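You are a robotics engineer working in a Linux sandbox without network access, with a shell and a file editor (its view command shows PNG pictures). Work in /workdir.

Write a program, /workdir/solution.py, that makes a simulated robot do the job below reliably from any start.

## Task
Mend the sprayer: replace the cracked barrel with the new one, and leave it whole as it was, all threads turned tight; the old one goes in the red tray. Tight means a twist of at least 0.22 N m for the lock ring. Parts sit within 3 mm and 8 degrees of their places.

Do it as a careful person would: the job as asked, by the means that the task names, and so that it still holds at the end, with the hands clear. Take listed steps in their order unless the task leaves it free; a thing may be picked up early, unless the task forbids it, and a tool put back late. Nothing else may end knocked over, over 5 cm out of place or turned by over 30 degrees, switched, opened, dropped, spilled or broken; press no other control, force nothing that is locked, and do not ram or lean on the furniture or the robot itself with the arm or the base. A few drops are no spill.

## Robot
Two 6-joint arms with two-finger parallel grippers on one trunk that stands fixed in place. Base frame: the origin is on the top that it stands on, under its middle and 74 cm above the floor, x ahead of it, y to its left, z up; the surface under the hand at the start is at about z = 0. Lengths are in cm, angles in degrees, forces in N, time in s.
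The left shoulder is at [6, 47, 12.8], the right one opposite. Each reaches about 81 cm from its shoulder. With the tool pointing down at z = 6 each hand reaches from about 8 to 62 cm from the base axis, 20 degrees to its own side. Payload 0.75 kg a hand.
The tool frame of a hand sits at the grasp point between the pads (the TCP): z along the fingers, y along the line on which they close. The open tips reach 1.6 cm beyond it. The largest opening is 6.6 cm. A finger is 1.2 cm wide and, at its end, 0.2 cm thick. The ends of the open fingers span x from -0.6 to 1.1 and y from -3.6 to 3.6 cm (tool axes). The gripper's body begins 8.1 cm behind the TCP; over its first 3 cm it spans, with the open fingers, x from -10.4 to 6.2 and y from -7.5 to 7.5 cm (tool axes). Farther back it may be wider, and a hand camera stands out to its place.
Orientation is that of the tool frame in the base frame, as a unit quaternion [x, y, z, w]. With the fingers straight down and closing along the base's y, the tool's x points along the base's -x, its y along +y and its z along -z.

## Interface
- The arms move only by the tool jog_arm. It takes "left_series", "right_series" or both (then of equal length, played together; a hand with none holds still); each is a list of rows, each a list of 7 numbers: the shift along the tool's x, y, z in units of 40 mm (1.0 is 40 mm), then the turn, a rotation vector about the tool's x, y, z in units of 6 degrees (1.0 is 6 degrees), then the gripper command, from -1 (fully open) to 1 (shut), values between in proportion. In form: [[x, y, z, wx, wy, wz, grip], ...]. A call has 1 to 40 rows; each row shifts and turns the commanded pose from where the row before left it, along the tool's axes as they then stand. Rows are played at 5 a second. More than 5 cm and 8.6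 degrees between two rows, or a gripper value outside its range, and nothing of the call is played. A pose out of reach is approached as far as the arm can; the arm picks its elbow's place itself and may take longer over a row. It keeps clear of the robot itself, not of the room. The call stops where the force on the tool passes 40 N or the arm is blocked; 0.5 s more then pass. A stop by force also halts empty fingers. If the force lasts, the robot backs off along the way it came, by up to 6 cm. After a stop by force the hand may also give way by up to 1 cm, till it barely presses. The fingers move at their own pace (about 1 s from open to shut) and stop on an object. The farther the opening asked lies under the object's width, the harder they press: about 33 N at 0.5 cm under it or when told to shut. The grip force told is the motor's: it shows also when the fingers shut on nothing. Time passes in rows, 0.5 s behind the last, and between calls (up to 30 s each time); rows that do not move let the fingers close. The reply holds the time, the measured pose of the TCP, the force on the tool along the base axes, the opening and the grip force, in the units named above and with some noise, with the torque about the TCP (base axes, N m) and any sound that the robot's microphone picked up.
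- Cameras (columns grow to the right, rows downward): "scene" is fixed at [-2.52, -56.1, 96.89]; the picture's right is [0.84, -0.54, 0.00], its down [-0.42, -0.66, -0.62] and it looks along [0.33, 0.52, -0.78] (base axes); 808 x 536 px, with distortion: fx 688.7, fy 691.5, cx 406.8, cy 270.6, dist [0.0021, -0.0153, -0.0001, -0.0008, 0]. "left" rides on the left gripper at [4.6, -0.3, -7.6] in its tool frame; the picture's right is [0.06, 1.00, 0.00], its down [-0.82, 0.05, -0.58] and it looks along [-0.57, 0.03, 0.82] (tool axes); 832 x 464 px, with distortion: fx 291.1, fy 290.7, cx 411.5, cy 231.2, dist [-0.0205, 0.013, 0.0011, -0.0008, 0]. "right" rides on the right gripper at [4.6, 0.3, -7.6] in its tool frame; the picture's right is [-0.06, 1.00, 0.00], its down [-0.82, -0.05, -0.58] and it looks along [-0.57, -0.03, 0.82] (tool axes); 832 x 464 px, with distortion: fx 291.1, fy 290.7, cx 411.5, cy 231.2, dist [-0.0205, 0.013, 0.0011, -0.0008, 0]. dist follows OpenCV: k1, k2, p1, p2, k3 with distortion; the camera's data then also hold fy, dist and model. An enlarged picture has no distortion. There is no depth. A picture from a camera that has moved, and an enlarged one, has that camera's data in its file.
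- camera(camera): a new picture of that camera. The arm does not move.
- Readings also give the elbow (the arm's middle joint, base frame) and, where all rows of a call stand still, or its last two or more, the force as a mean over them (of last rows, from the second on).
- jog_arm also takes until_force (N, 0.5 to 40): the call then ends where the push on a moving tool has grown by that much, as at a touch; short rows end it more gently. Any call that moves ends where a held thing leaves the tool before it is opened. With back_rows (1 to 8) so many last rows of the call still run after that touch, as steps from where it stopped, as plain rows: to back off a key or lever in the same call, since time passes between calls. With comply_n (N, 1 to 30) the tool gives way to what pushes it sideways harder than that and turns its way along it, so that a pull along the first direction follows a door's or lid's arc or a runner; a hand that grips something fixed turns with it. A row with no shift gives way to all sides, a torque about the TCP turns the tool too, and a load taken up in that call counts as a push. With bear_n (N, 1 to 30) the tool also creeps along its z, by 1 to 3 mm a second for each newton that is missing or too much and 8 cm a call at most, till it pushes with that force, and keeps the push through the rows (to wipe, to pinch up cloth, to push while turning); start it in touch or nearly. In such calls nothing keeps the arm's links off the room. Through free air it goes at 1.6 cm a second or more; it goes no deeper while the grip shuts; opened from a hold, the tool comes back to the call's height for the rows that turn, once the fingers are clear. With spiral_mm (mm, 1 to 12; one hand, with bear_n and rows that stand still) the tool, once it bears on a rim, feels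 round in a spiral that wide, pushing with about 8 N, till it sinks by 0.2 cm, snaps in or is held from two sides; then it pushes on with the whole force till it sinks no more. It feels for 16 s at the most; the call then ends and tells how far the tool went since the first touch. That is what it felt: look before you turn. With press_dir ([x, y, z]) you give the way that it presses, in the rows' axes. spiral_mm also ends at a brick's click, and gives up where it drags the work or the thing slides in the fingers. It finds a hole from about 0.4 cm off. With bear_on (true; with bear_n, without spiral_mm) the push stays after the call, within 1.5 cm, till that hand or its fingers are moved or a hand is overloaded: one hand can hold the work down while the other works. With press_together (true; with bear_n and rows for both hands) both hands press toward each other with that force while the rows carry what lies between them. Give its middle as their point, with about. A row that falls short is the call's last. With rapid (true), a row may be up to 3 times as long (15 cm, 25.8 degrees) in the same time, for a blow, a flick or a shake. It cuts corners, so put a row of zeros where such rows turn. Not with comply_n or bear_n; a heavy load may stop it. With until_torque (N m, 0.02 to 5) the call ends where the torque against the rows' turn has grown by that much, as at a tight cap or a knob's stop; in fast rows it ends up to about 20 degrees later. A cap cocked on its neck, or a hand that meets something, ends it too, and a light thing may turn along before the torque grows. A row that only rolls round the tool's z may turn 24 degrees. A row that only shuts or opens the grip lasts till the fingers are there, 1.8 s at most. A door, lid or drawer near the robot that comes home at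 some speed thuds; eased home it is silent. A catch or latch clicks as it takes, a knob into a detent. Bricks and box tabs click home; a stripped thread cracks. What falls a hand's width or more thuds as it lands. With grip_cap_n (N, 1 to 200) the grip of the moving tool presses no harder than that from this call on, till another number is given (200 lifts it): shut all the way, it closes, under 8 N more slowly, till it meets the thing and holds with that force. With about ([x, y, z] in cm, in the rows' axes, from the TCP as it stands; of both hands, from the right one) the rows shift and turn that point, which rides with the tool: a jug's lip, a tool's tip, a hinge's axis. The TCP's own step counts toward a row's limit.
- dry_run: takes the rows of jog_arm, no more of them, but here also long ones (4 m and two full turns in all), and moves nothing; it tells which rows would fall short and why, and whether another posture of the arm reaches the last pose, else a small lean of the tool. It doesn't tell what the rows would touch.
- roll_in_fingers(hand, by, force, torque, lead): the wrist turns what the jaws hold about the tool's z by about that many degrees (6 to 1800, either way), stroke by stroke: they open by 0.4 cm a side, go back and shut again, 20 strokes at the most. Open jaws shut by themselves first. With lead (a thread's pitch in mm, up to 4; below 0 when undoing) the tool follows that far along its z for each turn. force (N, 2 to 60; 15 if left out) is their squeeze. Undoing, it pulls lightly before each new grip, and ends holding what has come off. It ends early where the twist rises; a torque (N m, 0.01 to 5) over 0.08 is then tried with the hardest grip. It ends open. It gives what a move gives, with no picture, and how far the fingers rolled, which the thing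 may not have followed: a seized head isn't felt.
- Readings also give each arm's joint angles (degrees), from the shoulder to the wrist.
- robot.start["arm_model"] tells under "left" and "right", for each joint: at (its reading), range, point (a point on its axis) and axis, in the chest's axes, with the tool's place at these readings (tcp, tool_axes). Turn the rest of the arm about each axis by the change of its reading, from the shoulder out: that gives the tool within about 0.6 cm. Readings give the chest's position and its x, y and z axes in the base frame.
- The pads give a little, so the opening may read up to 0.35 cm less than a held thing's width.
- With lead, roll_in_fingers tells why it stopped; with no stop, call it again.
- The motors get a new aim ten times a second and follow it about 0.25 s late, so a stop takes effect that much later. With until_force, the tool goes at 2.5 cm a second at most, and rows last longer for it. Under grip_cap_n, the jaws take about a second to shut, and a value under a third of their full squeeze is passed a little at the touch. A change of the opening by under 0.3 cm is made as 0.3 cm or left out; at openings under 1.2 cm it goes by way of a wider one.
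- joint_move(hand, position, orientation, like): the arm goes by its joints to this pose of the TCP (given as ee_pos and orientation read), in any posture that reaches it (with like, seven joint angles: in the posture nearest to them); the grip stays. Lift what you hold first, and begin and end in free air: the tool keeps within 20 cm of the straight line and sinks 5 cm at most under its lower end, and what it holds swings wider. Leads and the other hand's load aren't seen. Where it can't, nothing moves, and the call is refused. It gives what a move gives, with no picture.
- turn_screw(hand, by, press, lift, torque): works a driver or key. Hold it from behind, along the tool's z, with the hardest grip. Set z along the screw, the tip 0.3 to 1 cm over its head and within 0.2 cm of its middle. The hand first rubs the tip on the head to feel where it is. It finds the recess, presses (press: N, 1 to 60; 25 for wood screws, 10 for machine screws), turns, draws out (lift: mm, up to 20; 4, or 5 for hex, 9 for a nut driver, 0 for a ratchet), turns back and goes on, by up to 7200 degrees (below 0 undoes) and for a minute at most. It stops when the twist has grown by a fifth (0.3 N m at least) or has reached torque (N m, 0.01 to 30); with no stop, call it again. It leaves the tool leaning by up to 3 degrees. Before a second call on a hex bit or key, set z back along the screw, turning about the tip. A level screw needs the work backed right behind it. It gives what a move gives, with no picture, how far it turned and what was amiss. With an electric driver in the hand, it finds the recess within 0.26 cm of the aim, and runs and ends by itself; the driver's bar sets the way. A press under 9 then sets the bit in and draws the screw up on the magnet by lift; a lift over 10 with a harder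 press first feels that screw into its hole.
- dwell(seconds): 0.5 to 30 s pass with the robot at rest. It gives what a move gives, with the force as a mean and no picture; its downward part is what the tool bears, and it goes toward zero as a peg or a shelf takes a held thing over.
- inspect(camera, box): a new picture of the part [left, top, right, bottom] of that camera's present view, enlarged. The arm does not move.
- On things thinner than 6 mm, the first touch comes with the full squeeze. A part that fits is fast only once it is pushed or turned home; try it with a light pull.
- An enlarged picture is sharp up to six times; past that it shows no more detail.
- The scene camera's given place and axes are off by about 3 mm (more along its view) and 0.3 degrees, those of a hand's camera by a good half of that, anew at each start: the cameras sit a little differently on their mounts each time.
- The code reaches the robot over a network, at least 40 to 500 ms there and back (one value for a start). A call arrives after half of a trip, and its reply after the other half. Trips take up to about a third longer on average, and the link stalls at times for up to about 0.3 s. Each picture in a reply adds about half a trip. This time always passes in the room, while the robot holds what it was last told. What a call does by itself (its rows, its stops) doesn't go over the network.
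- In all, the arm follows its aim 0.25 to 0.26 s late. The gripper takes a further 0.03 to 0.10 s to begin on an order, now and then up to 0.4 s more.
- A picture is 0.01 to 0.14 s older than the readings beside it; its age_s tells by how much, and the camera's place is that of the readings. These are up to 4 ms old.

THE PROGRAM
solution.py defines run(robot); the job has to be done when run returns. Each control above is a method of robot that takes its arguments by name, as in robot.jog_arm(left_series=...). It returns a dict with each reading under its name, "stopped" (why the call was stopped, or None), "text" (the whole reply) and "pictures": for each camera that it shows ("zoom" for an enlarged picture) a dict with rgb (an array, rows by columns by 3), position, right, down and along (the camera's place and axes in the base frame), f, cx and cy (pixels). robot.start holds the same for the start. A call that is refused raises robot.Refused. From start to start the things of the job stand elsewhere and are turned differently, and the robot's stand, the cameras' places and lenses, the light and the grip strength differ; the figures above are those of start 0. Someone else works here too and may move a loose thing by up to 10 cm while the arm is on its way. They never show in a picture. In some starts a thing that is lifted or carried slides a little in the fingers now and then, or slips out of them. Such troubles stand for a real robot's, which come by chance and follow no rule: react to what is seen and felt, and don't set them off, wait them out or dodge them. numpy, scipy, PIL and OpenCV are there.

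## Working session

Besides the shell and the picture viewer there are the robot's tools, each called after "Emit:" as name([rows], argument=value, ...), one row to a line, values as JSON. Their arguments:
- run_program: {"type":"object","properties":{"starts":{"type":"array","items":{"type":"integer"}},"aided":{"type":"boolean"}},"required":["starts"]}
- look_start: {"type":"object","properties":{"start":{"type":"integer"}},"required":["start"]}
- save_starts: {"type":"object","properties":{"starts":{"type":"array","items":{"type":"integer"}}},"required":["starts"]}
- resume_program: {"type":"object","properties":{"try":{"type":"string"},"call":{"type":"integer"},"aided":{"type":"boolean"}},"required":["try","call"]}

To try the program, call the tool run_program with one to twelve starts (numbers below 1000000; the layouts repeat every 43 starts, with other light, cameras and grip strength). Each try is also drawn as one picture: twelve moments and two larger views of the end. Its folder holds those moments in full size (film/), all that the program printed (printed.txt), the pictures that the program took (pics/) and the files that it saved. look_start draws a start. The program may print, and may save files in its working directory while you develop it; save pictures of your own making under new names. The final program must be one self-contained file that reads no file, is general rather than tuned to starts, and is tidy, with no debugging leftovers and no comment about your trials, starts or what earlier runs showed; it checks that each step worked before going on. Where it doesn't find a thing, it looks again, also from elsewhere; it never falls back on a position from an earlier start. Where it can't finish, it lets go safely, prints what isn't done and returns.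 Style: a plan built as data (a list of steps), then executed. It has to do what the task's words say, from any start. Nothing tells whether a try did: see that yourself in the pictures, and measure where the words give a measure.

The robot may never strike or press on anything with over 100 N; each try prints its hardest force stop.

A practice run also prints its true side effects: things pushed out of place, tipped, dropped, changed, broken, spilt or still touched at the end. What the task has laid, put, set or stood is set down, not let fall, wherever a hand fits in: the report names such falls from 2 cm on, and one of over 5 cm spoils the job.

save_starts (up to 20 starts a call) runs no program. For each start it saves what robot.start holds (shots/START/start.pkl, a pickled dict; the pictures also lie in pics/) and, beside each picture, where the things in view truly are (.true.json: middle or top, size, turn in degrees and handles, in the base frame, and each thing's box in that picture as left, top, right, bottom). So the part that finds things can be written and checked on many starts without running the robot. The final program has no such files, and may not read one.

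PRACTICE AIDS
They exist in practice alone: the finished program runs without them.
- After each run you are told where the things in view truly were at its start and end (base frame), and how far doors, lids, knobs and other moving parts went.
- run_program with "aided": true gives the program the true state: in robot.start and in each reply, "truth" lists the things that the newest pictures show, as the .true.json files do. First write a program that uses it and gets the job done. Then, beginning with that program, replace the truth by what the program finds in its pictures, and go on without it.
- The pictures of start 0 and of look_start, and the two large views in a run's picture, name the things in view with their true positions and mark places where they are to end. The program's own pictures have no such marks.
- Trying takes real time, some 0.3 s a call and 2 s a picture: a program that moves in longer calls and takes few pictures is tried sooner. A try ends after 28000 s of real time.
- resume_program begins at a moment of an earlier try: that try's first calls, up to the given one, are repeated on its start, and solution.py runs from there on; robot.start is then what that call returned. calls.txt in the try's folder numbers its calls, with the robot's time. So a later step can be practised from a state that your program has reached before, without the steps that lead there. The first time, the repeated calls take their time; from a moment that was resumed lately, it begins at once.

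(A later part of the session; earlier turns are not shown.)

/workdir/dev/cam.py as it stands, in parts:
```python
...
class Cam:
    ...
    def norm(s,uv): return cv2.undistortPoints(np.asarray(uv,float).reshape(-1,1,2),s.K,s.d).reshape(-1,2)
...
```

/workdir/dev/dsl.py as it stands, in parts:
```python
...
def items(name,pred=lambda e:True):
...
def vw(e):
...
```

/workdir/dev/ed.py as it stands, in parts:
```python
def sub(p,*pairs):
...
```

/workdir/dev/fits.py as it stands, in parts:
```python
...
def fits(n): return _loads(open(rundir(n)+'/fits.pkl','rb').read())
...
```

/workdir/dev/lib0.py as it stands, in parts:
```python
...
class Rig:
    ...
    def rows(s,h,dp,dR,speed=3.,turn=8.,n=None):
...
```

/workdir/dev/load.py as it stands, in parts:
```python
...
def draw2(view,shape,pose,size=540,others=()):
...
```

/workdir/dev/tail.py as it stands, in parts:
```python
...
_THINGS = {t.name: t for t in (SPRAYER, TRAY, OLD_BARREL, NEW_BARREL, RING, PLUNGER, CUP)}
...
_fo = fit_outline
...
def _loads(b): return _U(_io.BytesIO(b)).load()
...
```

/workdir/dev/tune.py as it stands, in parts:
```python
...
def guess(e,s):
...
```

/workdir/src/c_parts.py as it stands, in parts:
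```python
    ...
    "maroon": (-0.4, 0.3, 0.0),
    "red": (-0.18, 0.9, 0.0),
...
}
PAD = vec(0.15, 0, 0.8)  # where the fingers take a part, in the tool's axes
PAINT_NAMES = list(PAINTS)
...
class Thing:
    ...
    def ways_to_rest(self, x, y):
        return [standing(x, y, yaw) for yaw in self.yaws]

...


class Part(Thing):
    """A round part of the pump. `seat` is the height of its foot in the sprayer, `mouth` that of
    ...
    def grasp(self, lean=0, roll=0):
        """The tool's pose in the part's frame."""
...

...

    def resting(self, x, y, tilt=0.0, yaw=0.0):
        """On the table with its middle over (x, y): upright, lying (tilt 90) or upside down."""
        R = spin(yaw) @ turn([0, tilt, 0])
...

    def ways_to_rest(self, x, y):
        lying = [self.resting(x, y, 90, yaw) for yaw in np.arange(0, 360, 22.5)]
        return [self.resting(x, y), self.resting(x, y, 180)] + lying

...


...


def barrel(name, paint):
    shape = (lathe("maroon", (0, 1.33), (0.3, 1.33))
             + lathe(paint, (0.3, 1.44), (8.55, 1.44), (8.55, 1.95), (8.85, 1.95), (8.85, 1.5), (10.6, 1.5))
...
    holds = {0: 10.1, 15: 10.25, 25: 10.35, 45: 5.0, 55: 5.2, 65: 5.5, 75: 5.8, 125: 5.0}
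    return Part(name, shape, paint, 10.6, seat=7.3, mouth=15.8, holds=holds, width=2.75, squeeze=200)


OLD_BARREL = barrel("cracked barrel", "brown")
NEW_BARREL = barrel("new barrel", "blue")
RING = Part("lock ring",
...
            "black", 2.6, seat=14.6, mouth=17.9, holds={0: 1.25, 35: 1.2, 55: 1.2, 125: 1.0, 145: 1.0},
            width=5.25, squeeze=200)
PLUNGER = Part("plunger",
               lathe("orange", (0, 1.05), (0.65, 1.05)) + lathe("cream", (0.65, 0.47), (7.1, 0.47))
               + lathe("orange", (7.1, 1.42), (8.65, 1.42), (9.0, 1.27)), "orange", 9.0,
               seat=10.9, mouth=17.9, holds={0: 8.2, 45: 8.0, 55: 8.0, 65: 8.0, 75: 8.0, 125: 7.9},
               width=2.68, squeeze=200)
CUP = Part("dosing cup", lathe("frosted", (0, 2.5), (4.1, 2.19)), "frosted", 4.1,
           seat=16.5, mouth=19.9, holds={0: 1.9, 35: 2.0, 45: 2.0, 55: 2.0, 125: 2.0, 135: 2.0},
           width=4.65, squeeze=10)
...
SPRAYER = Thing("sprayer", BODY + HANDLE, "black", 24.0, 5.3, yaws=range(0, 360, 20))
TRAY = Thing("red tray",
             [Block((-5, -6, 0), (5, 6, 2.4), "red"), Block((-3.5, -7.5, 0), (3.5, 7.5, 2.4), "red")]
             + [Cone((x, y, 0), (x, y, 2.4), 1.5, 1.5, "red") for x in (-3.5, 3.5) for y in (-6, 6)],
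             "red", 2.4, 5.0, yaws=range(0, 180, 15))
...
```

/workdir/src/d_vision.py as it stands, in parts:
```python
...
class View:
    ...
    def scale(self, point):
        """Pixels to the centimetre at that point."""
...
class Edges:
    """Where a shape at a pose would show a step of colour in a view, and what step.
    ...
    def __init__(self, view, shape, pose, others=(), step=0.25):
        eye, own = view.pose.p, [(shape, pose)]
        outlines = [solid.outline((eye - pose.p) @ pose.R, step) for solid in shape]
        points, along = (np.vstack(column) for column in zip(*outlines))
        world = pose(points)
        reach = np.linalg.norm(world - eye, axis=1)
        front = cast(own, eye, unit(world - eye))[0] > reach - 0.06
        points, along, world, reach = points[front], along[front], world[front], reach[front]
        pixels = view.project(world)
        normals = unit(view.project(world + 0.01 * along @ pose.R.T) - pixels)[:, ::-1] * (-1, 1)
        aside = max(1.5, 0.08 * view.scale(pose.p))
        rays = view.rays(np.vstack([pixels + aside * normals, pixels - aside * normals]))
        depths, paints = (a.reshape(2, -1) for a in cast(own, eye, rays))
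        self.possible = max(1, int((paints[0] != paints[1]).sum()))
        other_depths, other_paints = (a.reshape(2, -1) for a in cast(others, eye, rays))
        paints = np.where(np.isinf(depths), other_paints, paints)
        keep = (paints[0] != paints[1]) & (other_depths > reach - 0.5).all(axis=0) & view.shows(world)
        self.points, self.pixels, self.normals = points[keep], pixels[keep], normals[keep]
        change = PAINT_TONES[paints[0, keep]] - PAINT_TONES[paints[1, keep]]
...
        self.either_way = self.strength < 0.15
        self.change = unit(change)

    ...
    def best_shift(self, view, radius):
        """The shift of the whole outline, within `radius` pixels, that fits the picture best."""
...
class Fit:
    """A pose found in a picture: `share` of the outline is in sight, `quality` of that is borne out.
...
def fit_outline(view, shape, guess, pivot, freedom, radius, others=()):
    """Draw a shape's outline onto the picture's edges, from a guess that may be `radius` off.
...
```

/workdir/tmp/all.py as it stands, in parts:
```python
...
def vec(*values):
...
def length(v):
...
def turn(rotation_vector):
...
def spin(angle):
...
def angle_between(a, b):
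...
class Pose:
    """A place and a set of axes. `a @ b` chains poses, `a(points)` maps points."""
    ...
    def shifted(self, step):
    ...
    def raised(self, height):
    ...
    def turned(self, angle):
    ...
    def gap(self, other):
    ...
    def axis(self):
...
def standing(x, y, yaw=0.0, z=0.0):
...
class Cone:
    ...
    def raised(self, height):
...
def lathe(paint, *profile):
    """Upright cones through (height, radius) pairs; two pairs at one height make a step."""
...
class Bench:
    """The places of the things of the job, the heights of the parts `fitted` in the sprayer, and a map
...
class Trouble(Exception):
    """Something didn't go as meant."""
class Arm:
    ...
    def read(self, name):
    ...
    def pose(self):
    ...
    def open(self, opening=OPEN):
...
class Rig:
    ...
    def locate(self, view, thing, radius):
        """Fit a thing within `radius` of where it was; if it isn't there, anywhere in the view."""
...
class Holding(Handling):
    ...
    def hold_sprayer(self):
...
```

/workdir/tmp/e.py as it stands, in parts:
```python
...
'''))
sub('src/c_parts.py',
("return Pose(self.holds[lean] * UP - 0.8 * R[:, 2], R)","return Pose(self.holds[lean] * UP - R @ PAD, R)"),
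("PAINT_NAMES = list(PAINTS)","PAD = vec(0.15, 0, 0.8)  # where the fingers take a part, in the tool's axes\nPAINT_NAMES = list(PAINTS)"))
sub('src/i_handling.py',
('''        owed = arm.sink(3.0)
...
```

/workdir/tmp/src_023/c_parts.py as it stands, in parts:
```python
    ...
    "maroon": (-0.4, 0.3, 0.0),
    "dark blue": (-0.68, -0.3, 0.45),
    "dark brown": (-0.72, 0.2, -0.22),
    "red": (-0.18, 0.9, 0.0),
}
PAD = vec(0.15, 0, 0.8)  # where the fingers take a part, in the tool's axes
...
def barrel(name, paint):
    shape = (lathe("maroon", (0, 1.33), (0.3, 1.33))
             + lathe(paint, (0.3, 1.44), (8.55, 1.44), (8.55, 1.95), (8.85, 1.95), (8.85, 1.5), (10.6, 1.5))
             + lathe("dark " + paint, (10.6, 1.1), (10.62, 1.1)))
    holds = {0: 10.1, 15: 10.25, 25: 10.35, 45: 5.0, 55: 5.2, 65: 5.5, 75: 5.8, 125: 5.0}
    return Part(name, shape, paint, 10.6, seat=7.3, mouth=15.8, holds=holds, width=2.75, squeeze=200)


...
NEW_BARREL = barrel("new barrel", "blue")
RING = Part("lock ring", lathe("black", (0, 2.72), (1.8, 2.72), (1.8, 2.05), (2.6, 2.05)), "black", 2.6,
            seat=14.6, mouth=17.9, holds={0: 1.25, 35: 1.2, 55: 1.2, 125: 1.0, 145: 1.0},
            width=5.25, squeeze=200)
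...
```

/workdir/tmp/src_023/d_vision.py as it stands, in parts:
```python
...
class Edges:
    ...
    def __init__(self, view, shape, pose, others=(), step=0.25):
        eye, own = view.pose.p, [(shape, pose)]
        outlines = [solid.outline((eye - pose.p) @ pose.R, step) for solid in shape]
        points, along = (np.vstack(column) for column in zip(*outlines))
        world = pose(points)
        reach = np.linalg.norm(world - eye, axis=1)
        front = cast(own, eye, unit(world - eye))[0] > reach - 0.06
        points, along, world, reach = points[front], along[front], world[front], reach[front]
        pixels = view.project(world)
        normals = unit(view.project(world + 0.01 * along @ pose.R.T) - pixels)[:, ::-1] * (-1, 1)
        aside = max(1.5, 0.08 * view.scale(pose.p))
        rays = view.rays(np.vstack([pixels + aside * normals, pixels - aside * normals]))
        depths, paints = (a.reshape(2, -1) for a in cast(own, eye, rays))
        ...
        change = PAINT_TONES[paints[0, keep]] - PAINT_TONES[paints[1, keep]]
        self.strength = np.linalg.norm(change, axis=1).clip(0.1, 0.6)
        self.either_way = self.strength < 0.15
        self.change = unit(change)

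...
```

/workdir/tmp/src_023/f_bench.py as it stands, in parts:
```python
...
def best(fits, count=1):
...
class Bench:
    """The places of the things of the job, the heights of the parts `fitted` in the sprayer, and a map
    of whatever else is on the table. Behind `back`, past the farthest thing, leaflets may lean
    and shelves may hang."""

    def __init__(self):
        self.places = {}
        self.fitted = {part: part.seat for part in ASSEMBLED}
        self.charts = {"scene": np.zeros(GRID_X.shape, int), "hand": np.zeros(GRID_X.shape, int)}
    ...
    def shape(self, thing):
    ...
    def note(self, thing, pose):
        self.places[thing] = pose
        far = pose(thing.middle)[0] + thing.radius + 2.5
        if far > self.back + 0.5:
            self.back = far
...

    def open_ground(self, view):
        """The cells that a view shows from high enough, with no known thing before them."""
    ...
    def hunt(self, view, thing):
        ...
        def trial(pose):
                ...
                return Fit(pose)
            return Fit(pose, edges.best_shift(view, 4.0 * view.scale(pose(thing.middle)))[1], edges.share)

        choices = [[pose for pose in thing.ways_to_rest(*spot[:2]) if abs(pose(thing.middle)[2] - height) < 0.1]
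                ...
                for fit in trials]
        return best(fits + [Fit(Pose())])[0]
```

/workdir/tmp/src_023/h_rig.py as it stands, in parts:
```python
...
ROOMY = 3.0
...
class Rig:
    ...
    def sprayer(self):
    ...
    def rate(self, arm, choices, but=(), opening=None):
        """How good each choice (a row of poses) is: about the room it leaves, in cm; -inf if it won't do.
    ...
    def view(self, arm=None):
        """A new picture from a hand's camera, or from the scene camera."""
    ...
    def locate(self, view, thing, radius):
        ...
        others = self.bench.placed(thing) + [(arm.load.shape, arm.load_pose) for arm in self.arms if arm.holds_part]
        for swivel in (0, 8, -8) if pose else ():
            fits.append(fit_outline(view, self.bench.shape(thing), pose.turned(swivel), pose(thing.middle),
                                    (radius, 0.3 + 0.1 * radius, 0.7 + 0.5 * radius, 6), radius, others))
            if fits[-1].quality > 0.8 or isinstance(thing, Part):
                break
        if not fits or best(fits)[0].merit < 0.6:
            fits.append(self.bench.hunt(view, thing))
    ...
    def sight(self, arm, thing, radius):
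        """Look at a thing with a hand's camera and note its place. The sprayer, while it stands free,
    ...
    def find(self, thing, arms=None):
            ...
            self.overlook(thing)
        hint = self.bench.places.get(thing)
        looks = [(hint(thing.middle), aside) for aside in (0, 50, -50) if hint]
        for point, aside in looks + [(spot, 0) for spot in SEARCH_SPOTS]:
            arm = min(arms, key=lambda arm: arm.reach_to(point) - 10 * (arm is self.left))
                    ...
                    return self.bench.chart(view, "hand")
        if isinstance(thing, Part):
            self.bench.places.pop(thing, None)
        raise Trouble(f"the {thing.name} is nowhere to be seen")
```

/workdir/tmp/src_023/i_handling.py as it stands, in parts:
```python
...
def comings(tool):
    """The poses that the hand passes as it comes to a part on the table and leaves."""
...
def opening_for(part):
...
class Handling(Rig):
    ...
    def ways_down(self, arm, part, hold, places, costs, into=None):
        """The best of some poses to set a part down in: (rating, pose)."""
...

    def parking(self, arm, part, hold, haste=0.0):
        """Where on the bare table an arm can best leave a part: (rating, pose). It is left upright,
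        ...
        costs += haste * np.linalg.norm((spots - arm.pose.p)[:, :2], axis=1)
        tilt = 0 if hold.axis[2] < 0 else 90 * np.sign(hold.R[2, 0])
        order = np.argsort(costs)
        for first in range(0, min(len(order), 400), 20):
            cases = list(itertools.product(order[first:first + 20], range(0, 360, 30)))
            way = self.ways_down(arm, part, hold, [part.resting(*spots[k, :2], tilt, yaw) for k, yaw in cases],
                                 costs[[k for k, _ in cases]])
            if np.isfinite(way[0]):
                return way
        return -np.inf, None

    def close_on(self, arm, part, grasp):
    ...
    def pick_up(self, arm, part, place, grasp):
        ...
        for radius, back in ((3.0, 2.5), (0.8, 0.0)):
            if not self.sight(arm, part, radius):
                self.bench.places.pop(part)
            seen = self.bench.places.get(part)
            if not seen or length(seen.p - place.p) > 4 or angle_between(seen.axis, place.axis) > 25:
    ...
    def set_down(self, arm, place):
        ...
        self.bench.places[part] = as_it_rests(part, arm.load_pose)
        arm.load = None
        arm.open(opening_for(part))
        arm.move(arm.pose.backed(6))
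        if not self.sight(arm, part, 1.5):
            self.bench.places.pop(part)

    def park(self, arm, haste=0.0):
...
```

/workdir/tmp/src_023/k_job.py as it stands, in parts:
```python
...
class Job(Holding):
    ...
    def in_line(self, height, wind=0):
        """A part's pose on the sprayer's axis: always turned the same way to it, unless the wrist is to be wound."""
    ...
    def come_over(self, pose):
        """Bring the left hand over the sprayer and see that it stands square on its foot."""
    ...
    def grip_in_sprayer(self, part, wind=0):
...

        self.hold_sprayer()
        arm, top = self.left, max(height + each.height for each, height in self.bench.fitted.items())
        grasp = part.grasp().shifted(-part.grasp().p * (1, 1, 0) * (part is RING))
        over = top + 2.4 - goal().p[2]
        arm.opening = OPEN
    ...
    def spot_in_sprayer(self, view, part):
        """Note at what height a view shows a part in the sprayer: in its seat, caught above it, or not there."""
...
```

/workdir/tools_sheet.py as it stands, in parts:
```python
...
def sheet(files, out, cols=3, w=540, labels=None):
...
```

```bash
cd /workdir/dev; cat > e1.py <<'E'
from ed import sub
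sub('src/c_parts.py',
('''    "dark blue": (-0.68, -0.3, 0.45),
    "dark brown": (-0.72, 0.2, -0.22),
    "red": (-0.18, 0.9, 0.0),
''','''    "red": (-0.18, 0.9, 0.0),
    "hollow": (0.0, 0.0, 0.0),  # a bore may show any tone
'''),
('''        return [standing(x, y, yaw) for yaw in self.yaws]
''','''        return [standing(x, y, yaw) for yaw in self.yaws]

    def variants(self, pose):
        """The guesses to try for a thing that was last seen in this pose."""
        return [pose.turned(angle) for angle in (0, 8, -8)]
'''),
('''    def resting(self, x, y, tilt=0.0, yaw=0.0):
        """On the table with its middle over (x, y): upright, lying (tilt 90) or upside down."""
        R = spin(yaw) @ turn([0, tilt, 0])
        level = (self.radius + self.width / 2) / 2 if abs(tilt) == 90 else self.height / 2
        return Pose(vec(x, y, level) - R @ self.middle, R)
''','''    def level(self, tilt):
        """The height of its middle as it stands or lies on the table."""
        return (self.radius + self.width / 2) / 2 if 45 < abs(tilt) < 135 else self.height / 2

    def resting(self, x, y, tilt=0.0, yaw=0.0):
        """On the table with its middle over (x, y): upright, lying (tilt 90) or upside down."""
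        R = spin(yaw) @ turn([0, tilt, 0])
        return Pose(vec(x, y, self.level(tilt)) - R @ self.middle, R)
'''),
('''        return [self.resting(x, y), self.resting(x, y, 180)] + lying

''','''        return [self.resting(x, y), self.resting(x, y, 180)] + lying

    def variants(self, pose):
        grounded = pose.raised(self.level(pose.tilt) - pose(self.middle)[2])
        return [pose, grounded, grounded @ Pose(2 * self.middle, turn([0, 180, 0]))]


def bore(height, radius):
    return lathe("hollow", (height - 0.02, radius), (height + 0.02, radius))

'''),
('''             + lathe("dark " + paint, (10.6, 1.1), (10.62, 1.1)))''','''             + bore(10.6, 1.1))'''),
('''RING = Part("lock ring", lathe("black", (0, 2.72), (1.8, 2.72), (1.8, 2.05), (2.6, 2.05)), "black", 2.6,
            seat''','''RING = Part("lock ring",
            lathe("black", (0, 2.72), (1.8, 2.72), (1.8, 2.05), (2.6, 2.05)) + bore(0, 2.17) + bore(2.6, 1.53),
            "black", 2.6, seat'''),
)
sub('src/d_vision.py',
('''        self.strength = np.linalg.norm(change, axis=1).clip(0.1, 0.6)
''','''        self.strength = np.linalg.norm(change * (0.5, 1, 1), axis=1).clip(0.1, 0.6)  # shade and gloss weaken steps of brightness
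        self.strength[(paints[:, keep] == PAINT_NAMES.index("hollow")).any(axis=0)] = 0.1
'''))
E
python3 e1.py
cat >> dsl.py <<'E'
PAINT_ALIAS={'dark blue':'hollow','dark brown':'hollow'}
def fresh(shape):
    """old stored shapes with today's paints and ring"""
    out=[]
    for s in shape:
        s.paint=PAINT_ALIAS.get(s.paint,s.paint); out.append(s)
        if isinstance(s,Cone) and s.ra==2.05 and abs(s.height-.8)<.01 and not any(getattr(x,'ra',0)==1.53 for x in shape): out+=bore(s.frame.p[2]+.8,1.53)
    return out
def oth(e): return [(fresh(s),p) for s,p in e['others']]
E
cat > r7.py <<'E'
exec(open('dsl.py').read())
R=[]
for fn in sorted(glob.glob('/workdir/tmp/ds_s/*.pkl')):
    for e in _loads(open(fn,'rb').read()):
        v=vw(e); f=_fo(v,fresh(e['shape']),e['guess'],*e['args'],oth(e)); o=e['fit']; m=vec(0,0,16)
        d=f.pose(m)-o.pose(m); R.append((f.quality,o.quality,*d,o.pose.gap(f.pose)[1]))
        if length(d)>.15 or f.quality<.75: print(e['run'],e['n'],e['camera'],'q %.2f was %.2f'%(f.quality,o.quality),d,'%.1f'%R[-1][-1])
R=np.array(R); print(len(R),np.percentile(R,[0,5,50,95,100],axis=0))
E
time python3 r7.py
```

```text
21.0 42 left q 0.71 was 0.70 [ 0. -0. -0.] 0.0
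21.15 44 left q 0.60 was 0.53 [-0.11 -0.19 -0.16] 1.1
21.17 55 right q 0.75 was 0.78 [0. 0. 0.] 0.0
21.4 35 right q 0.70 was 0.72 [-0.    0.01  0.  ] 0.0
21.9 96 left q 0.69 was 0.65 [-0.01 -0.   -0.01] 0.1
23.15 44 left q 0.59 was 0.52 [-0.03 -0.02  0.02] 0.3
23.16 34 right q 0.63 was 0.66 [0. 0. 0.] 0.1
23.4 36 right q 0.72 was 0.75 [-0.    0.01  0.  ] 0.0
23.50 42 left q 0.66 was 0.65 [ 0.   -0.    0.01] 0.5
374 [[ 0.59  0.52 -0.11 -0.19 -0.16  0.  ]
 [ 0.8   0.8  -0.01 -0.02 -0.02  0.01]
 [ 0.93  0.9   0.    0.   -0.    0.05]
 [ 0.98  0.97  0.01  0.02  0.01  0.32]
 [ 1.    0.99  0.04  0.06  0.02  1.13]]
real	0m38.087s
user	0m38.485s
sys	0m0.364s
```

```bash
cd /workdir/dev; cat > r8.py <<'E'
exec(open('dsl.py').read())
ims=[];L=[]
for run,n in [('23.15',44),('23.16',34),('23.50',42),('21.0',42),('21.9',96),('23.4',36)]:
    e=[e for e in _loads(open('/workdir/tmp/ds_s/%s.pkl'%run,'rb').read()) if e['n']==n][0]
    v=vw(e); f=_fo(v,fresh(e['shape']),e['guess'],*e['args'],oth(e))
    ims.append(draw2(v,fresh(e['shape']),f.pose,660,oth(e))); L.append('%s %d q%.2f s%.2f'%(run,n,f.quality,f.share))
sheet(ims,'/workdir/tmp/a.png',3,660,L)
E
python3 r8.py; grep -n -B8 -A12 "^ 44.*locate" ../runs/023_start15/trace.txt | cut -c1-170
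```

```text
55- 36   80.7   locate sprayer q0.76 s0.62 [18.81 -0.95  8.51] y-19.4 t1.1 TRUE [17.6, -1.2, 7.9] y-19 t0
56- 36   80.7   errors R [ 0.25  0.1  -0.13 -1.24 -2.23 -0.57]
57- 38   84.3   settle R 1 calls off [0.08 0.02 0.1 ] 0.1
58- 39   85.9   shut R [200] None [27.25 -3.95  9.61] w1.52 F[-3.9 -4.2  3.5] tw0.05 q6 -136.5
59- 39   85.9  slide <[16.  7.  0.] y-18 t0.0>
60- 42   92.6  travel L <[13.21 18.69 27.  ] y104 t180.0> off [0.17 0.1  0.17] 0.6 q [-76. -12.  95.   0.  98.  -0.]
61- 42   92.6  stand_afresh
62- 43   94.0   open R [5.00] None [24.58  4.44  9.49] w4.99 F[-1.4 -1.6  1.4] tw0.02 q6 -130.5
63: 44   94.0   locate sprayer q0.94 s0.89 [14.63  4.07  8.03] y-0.8 t0.8 TRUE [15.2, 4.3, 7.9] y-1 t0
64- 44   94.0   errors L [0.21 0.17 0.36 1.38 2.41 0.06]
65- 45   96.0   shut R [200] None [24.61  4.46  9.46] w1.33 F[-1.8 -2.9  4.3] tw0.01 q6 -130.8
66- 45   96.0  PRINT done: slide the sprayer there and steady it
67- 45   96.0  === STEP 4 take off the dosing cup real 113 s
68- 45   96.0  look_for dosing cup
69- 45   96.0  grip_in_sprayer dosing cup
70- 46   98.0   travel L <[14.62  4.22 24.5 ] y121 t180.0> off [ 0.16  0.13 -0.4 ] 0.7 q [-79.  16.  66.   1.  98. -20.]
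71- 47   98.0   locate sprayer q0.87 s0.95 [14.4   4.25  7.69] y-0.3 t0.6 TRUE [15.0, 4.3, 7.9] y-1 t0
72- 49   99.7   locate sprayer q0.90 s0.89 [14.37  4.25  7.67] y-0.5 t0.6 TRUE [15.0, 4.3, 7.9] y-1 t0
73- 51  102.5   settle L 1 calls off [0.05 0.02 0.19] 0.4
74- 52  104.9   shut L [10] None [14.34  4.26 18.95] w4.80 F[  3.4 -14.8   3.5] tw-0.07 q6 -20.4
75- 52  104.9  lift_out dosing cup
```

View /workdir/tmp/a.png

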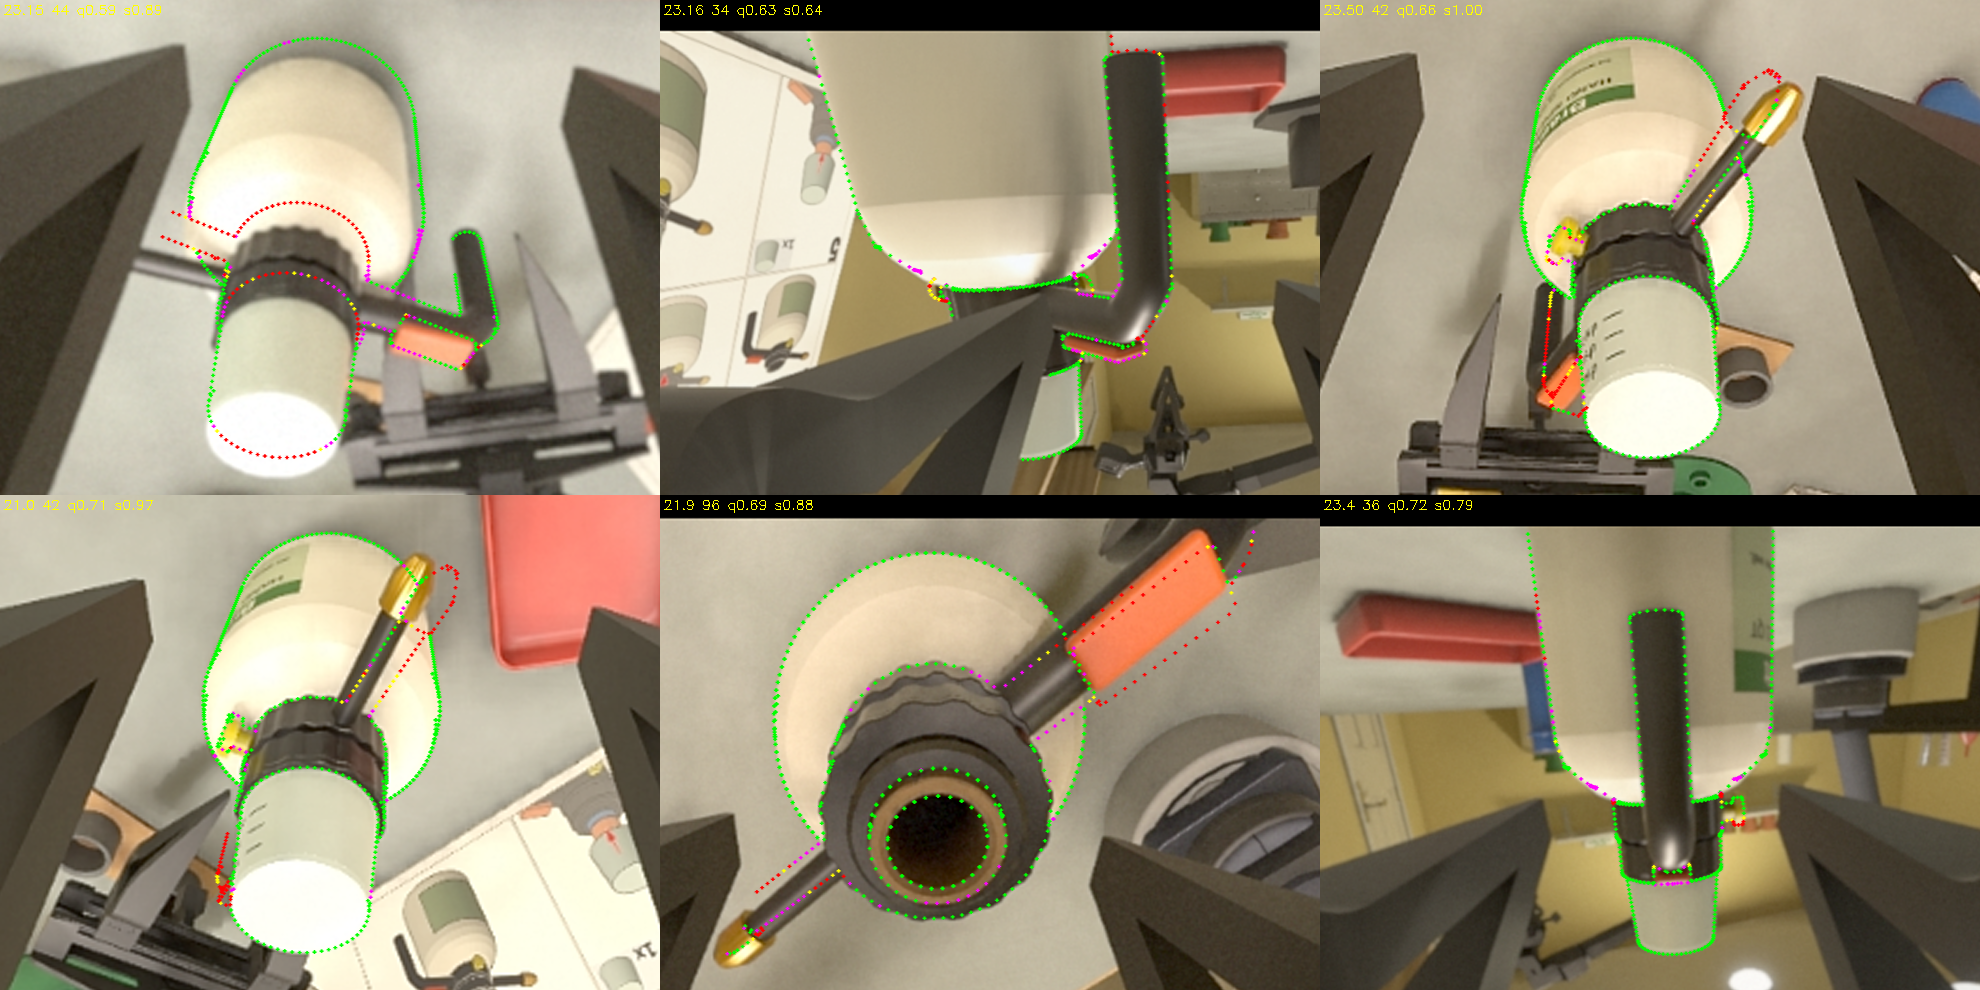

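```bash
cd /workdir/dev; cat > e2.py <<'E'
from ed import sub
sub('src/c_parts.py',('for angle in (0, 8, -8)]','for angle in (0, 8, -8, 18, -18)]'))
sub('src/f_bench.py',
('''        self.places = {}
''','''        self.places, self.lost = {}, {}
'''),
('''    """The places of the things of the job, the heights of the parts `fitted` in the sprayer, and a map
    of whatever else is on the table. Behind `back`, past the farthest thing, leaflets may lean
    and shelves may hang."""''','''    """The places of the things of the job, the heights of the parts `fitted` in the sprayer, where `lost`
    parts last were, and a map of whatever else is on the table. Behind `back`, past the farthest thing,
    leaflets may lean and shelves may hang."""'''),
('''    def open_ground(self, view):''','''    def lose(self, part):
        if part in self.places:
            self.lost[part] = self.places.pop(part)

    def last_pose(self, thing):
        return self.places.get(thing) or self.lost.get(thing)

    def weigh(self, view, thing, fit):
        """Take from a fit's merit what speaks against it: a part that floats or is sunk in the table,
        and any thing that is far from where it last was, or is turned over."""
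        middle, before = fit.pose(thing.middle), self.last_pose(thing)
        if isinstance(thing, Part):
            distance = length(middle - view.pose.p)
            fit.merit -= 0.1 * ((middle[2] - thing.level(fit.pose.tilt) + 0.01 * distance) / (0.15 + 0.03 * distance)) ** 2
        if before:
            fit.merit -= min(0.008 * length((middle - before(thing.middle))[:2]), 0.25)
            fit.merit -= 0.05 * (angle_between(fit.pose.axis, before.axis) > 45)
        return fit

    def open_ground(self, view):'''),
('''            return Fit(pose, edges.best_shift(view, 4.0 * view.scale(pose(thing.middle)))[1], edges.share)
''','''            quality = edges.best_shift(view, 4.0 * view.scale(pose(thing.middle)))[1]
            return self.weigh(view, thing, Fit(pose, quality, edges.share))
'''),
('''        return best(fits + [Fit(Pose())])[0]''','''        return best([self.weigh(view, thing, fit) for fit in fits] + [Fit(Pose())])[0]'''),
)
sub('src/h_rig.py',
('''        for swivel in (0, 8, -8) if pose else ():
            fits.append(fit_outline(view, self.bench.shape(thing), pose.turned(swivel), pose(thing.middle),
                                    (radius, 0.3 + 0.1 * radius, 0.7 + 0.5 * radius, 6), radius, others))
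            if fits[-1].quality > 0.8 or isinstance(thing, Part):
                break
''','''        for guess in thing.variants(pose) if pose else ():
            fit = fit_outline(view, self.bench.shape(thing), guess, guess(thing.middle),
                              (radius, 0.3 + 0.1 * radius, 0.7 + 0.5 * radius, 6), radius, others)
            fits.append(self.bench.weigh(view, thing, fit))
            if fit.merit > 0.82:
                break
'''),
('''        hint = self.bench.places.get(thing)
        looks = [(hint(thing.middle), aside) for aside in (0, 50, -50) if hint]
''','''        hint = self.bench.last_pose(thing)
        looks = [(hint(thing.middle) * (1, 1, 0) + thing.middle, aside) for aside in (0, 50, -50) if hint]
'''),
('''        if isinstance(thing, Part):
            self.bench.places.pop(thing, None)
''','''        if isinstance(thing, Part):
            self.bench.lose(thing)
'''))
sub('src/i_handling.py',
('''            if not self.sight(arm, part, radius):
                self.bench.places.pop(part)
''','''            if not self.sight(arm, part, radius):
                self.bench.lose(part)
'''),
('''            self.bench.places.pop(part)
            raise Trouble(f"the {part.name} is out of''','''            self.bench.lose(part)
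            raise Trouble(f"the {part.name} is out of'''),
('''        if not self.sight(arm, part, 1.5):
            self.bench.places.pop(part)
''','''        if not self.sight(arm, part, 1.5):
            self.bench.lose(part)
'''),
('''        tilt = 0 if hold.axis[2] < 0 else 90 * np.sign(hold.R[2, 0])
        order = np.argsort(costs)
        for first in range(0, min(len(order), 400), 20):
            cases = list(itertools.product(order[first:first + 20], range(0, 360, 30)))
            way = self.ways_down(arm, part, hold, [part.resting(*spots[k, :2], tilt, yaw) for k, yaw in cases],
                                 costs[[k for k, _ in cases]])
            if np.isfinite(way[0]):
''','''        tilt = 0 if hold.axis[2] < 0 else 90 * np.sign(hold.R[2, 0])
        order = np.argsort(costs)[:400]
        for some in (order[first:first + 20] for first in range(0, len(order), 20)):
            places = [part.resting(*spot[:2], tilt, yaw) for spot in spots[some] for yaw in range(0, 360, 30)]
            drawbacks = costs[some].repeat(12)
            if tilt:
                drawbacks += ROOMY - self.ease_of_righting(arm, part, [place.turned(90 - tilt) for place in places])
            way = self.ways_down(arm, part, hold, places, drawbacks)
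            if np.isfinite(way[0]):
'''),
('''    def parking(self, arm, part, hold, haste=0.0):''','''    def ease_of_righting(self, arm, part, places):
        """How well a part that lay in each place could be taken from its top end."""
        return np.max([self.rate(arm, [comings(place @ part.grasp(55, roll)) for place in places], [part], opening_for(part))
                       for roll in (0, 180)], axis=0)

    def parking(self, arm, part, hold, haste=0.0):'''))
sub('src/k_job.py',
('''            self.hold_sprayer()
            self.spot_in_sprayer(self.come_over(self.in_line(part.mouth + 2) @ part.grasp()), part)
            if part not in self.bench.fitted:
''','''            if length((self.bench.lost.get(part, self.sprayer).p - self.sprayer.p)[:2]) < 9:
                self.hold_sprayer()
                self.spot_in_sprayer(self.come_over(self.in_line(part.mouth + 2) @ part.grasp()), part)
            if part not in self.bench.fitted:
'''),
('''                arm.load = None
                arm.open()
''','''                if isinstance(arm.load, Part):
                    self.bench.lost[arm.load] = arm.load_pose
                arm.load = None
                arm.open()
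'''))
E
python3 e2.py; grep -n "places.pop\|fitted.pop" ../src/*.py
```

```text
../src/f_bench.py:53:            self.lost[part] = self.places.pop(part)
../src/i_handling.py:109:        self.bench.places.pop(part)
../src/k_job.py:75:        self.bench.fitted.pop(part, None)
../src/k_job.py:83:        self.bench.fitted.pop(part, None)
../src/k_job.py:129:        arm.load, height = RING, self.bench.fitted.pop(RING)
```

```bash
cd /workdir/dev; python3 - <<'E'
from ed import sub
sub('src/f_bench.py',('''        self.places[thing] = pose
        far''','''        self.places[thing] = pose
        self.lost.pop(thing, None)
        far'''))
E
cat >> dsl.py <<'E'
def kind(shape):
    if any(x.paint=='brass' for x in shape): return SPRAYER
    P={x.paint for x in shape}
    for p,t in (('blue',NEW_BARREL),('brown',OLD_BARREL),('frosted',CUP),('orange',PLUNGER),('red',TRAY),('black',RING)):
        if p in P: return t
class FB(Bench):
    def __init__(s,e):
        s.places,s.lost,s.back={},{},45.; s.sh={}
        for sh,p in oth(e): t=kind(sh); s.places[t]=p; s.sh[t]=sh if t is SPRAYER else t.shape
        t=_THINGS[e.get('thing','sprayer')]; s.places[t]=e['fit'].pose; s.sh[t]=fresh(e['shape']) if t is SPRAYER else t.shape
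    def shape(s,t): return s.sh.get(t,t.shape)
class FR(Rig):
    def __init__(s,b): s.bench=b; s.arms=[]
E
cat > r9.py <<'E'
"""local sightings as they were in the runs"""
exec(open('dsl.py').read())
for t in (RING,NEW_BARREL,CUP,PLUNGER,OLD_BARREL):
    if sys.argv[1:] and t.name not in sys.argv[1:]: continue
    I=items(t.name,lambda e:e['truth'] and e['truth']['centre'][2]<8 and e['args'] and e['args'][1][3]>1 and e['args'][1][3]==6); R=[]
    for e in I:
        b=FB(e); b.places[t]=e['guess']; v=vw(e); f=FR(b).locate(v,t,e['args'][2]); c=np.array(e['truth']['centre']); d=f.pose(t.middle)-c
        good=length(d)<2.2 and abs(f.pose.tilt-e['truth'].get('tilt',0))<20; R.append((f.merit,good))
        if f.merit<.72 or not good: print('   ',e['run'],e['n'],e['camera'],'m%.2f q%.2f s%.2f'%(f.merit,f.quality,f.share),d,'t%.0f'%f.pose.tilt,e['truth'].get('tilt'),'rad',e['args'][2],'GOOD' if good else 'BAD', 'was q%.2f'%e['fit'].quality)
    R=np.array(R); print(t.name,len(I),'good',R[:,1].sum(),'merit',np.percentile(R[R[:,1]>0,0],[0,5,25,50]))
E
time python3 r9.py
```

```text
    21.5 172 left m0.92 q0.93 s1.00 [ 2.03 -3.79  0.  ] t1 0 rad 3.0 BAD was q0.90
    23.16 187 left m0.56 q0.73 s1.00 [ 0.61 -0.1  -0.78] t177 0 rad 3.0 BAD was q0.66
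    23.16 190 left m0.66 q0.69 s1.00 [ 1.59 -0.04 -0.36] t1 0 rad 0.8 GOOD was q0.53
    23.16 196 left m0.55 q0.76 s1.00 [ 0.61 -0.09 -0.83] t176 0 rad 3.0 BAD was q0.66
    23.16 199 left m0.66 q0.72 s1.00 [ 1.57 -0.02 -0.44] t0 0 rad 0.8 GOOD was q0.59
    23.16 205 left m0.59 q0.79 s1.00 [ 0.59 -0.1  -0.81] t176 0 rad 3.0 BAD was q0.45
    23.16 209 left m0.50 q0.86 s0.45 [ 0.31 -0.66 -0.59] t179 0 rad 3.0 BAD was q0.03
    23.53 183 right m0.49 q0.98 s0.27 [ 14.85 -23.11   1.36] t89 0 rad 3.0 BAD was q0.35
    23.53 206 left m0.84 q0.88 s1.00 [ 0.33 -0.87 -1.03] t177 0 rad 4.0 BAD was q0.97
    23.53 208 left m0.73 q0.87 s1.00 [-0.23 -0.83 -0.9 ] t177 0 rad 3.0 BAD was q0.63
    23.53 211 left m0.49 q0.55 s1.00 [-0.72 -0.89 -0.05] t0 0 rad 0.8 GOOD was q0.63
    23.53 223 left m0.47 q0.76 s0.30 [-0.17  0.4   1.29] t90 180 rad 1.5 BAD was q0.10
    23.53 225 left m0.69 q0.76 s1.00 [ 0.37 -0.67  0.07] t1 180 rad 3.0 BAD was q0.56
lock ring 118 good 108.0 merit [0.49 0.81 0.9  0.93]
    21.17 21 right m0.72 q0.80 s0.75 [ 0.11  0.13 -0.01] t90 84 rad 0.8 GOOD was q0.78
new barrel 206 good 206.0 merit [0.72 0.77 0.89 0.93]
dosing cup 83 good 83.0 merit [0.94 0.97 0.98 0.99]
plunger 80 good 80.0 merit [0.94 0.95 0.97 0.98]
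cracked barrel 89 good 89.0 merit [0.74 0.82 0.89 0.93]
real	0m45.129s
user	0m43.766s
sys	0m1.301s
```

```bash
cd /workdir/dev; cat > r10.py <<'E'
"""ring: guesses round the reference; right way up, and the wrong way up"""
exec(open('dsl.py').read())
I={(e['run'],e['n']):e for e in items('lock ring',ontable)}
REF=pickle.load(open('../tmp/ref.pkl','rb')); REF.pop(('21.5',172)); REF.pop(('23.16',209),0); REF.pop(('23.53',225))
views={k:vw(I[k]) for k in REF if I[k]['args'][2]==3 and not k[0].startswith('18') or k[0] in('23.16','23.53','21.15')}
Bench.hunt=lambda *a: Fit(Pose())
def test(name):
    rng=np.random.default_rng(0); rows=[]
    for k,v in views.items():
        P=Pose(*REF[k]); m=P(RING.middle); e=I[k]; rad=e['args'][2]
        for t in range(4):
            g=P.shifted(rng.normal(size=3)*(.3*rad,.3*rad,.25))
            if t==3: g=g@Pose(2*RING.middle,turn([0,180,0]))
            b=FB(e); b.places[RING]=g; f=FR(b).locate(v,RING,rad)
            rows.append((k,t==3,f.merit,length(f.pose(RING.middle)-m)<.4 and angle_between(f.pose.axis,P.axis)<20,round(f.pose.tilt),round(float((f.pose(RING.middle)-m)[2]),1)))
    for flip in (False,True):
        R=[r for r in rows if r[1]==flip]; print(name,'flip' if flip else 'same','ok %d/%d'%(sum(r[3] for r in R),len(R)),'merit',np.percentile([r[2] for r in R if r[3]],[0,5,15,50]))
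        print('     ',' '.join('%s/%d m%.2f t%d z%.1f;'%(*r[0],r[2],r[4],r[5]) for r in R if not r[3]))
if __name__=='__main__' and len(sys.argv)==1: test('now')
E
cat > r11.py <<'E'
import sys; sys.argv.append('x')
exec(open('r10.py').read())
test('now')
for k in (.3,.6):
    def match(self,difference):
        along = np.einsum("eck,ek->ec", difference, self.change); size = np.linalg.norm(difference, axis=2)
        return np.where(self.either_way[:, None], size, np.maximum(2 * along - size,k*size)) / self.strength[:, None]
    Edges.match=match; test('k%.1f'%k)
E
time python3 r11.py
```

```text
now same ok 122/126 merit [0.53 0.85 0.88 0.92]
      23.16/187 m0.55 t177 z-0.9; 23.16/190 m0.68 t1 z-0.3; 23.16/190 m0.67 t0 z-0.3; 23.16/196 m0.42 t0 z-1.0;
now flip ok 35/42 merit [0.79 0.79 0.83 0.87]
      21.3/231 m0.83 t177 z-0.8; 21.4/295 m0.83 t177 z-0.9; 23.16/205 m0.64 t176 z-0.9; 23.16/213 m0.79 t176 z-0.8; 23.53/206 m0.86 t176 z-0.9; 23.53/208 m0.71 t177 z-0.9; 23.53/211 m0.50 t180 z0.1;
k0.3 same ok 124/126 merit [0.5  0.85 0.88 0.92]
      23.16/187 m0.59 t176 z-0.9; 23.16/196 m0.39 t1 z-1.1;
k0.3 flip ok 35/42 merit [0.79 0.81 0.84 0.87]
      21.3/231 m0.83 t177 z-0.8; 21.4/295 m0.83 t177 z-0.9; 23.16/196 m0.24 t1 z0.6; 23.16/205 m0.67 t176 z-0.9; 23.16/213 m0.79 t176 z-0.8; 23.53/206 m0.86 t176 z-0.9; 23.53/211 m0.51 t180 z0.1;
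k0.6 same ok 125/126 merit [0.64 0.85 0.88 0.92]
      23.16/196 m0.41 t1 z-1.1;
k0.6 flip ok 36/42 merit [0.79 0.81 0.85 0.87]
      21.3/231 m0.83 t177 z-0.8; 21.4/295 m0.83 t177 z-0.9; 23.16/196 m0.25 t1 z0.6; 23.16/205 m0.43 t3 z-0.6; 23.16/213 m0.81 t176 z-0.8; 23.53/206 m0.86 t176 z-0.9;
real	0m25.798s
user	0m25.499s
sys	0m0.468s
```

```bash
cd /workdir/dev; cat > r12.py <<'E'
import sys; sys.argv.append('x')
exec(open('r10.py').read())
k=('23.16',196); v=views[k]; P=Pose(*REF[k]); m=P(RING.middle); e=I[k]
E_=Edges(v,RING.shape,P,oth(e)); sc=v.scale(m)
for r in (3,1,.6,.3): s,q=E_.best_shift(v,r*sc); print(r,s/sc,q)
ims=[];L=[]
for r in (3,1,.5,.1):
    f=_fo(v,RING.shape,P,m,(3,.6,2.2,6),r,oth(e)); print(r,f.quality,f.pose(RING.middle)-m,f.pose.tilt)
    ims.append(draw2(v,RING.shape,f.pose,600,oth(e))); L.append(str(r))
ims.append(draw2(v,RING.shape,P,600,oth(e))); L.append('ref')
sheet(ims,'/workdir/tmp/a.png',3,600,L)
E
python3 r12.py
```

```text
3 [ 0.   -0.33] 0.9110512003853585
1 [ 0.   -0.11] 0.8628543231356731
0.6 [0. 0.] 0.8538920834409883
0.3 [0. 0.] 0.856865773295978
3 0.8774015553761333 [0.01 0.01 0.03] 0.5575349118780194
1 0.8866183933769131 [0.01 0.01 0.04] 0.5515140461385215
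0.5 0.8866647545968595 [0.01 0.01 0.03] 0.5443445453654777
0.1 0.8866647545968595 [0.01 0.01 0.03] 0.5443445453654777
```

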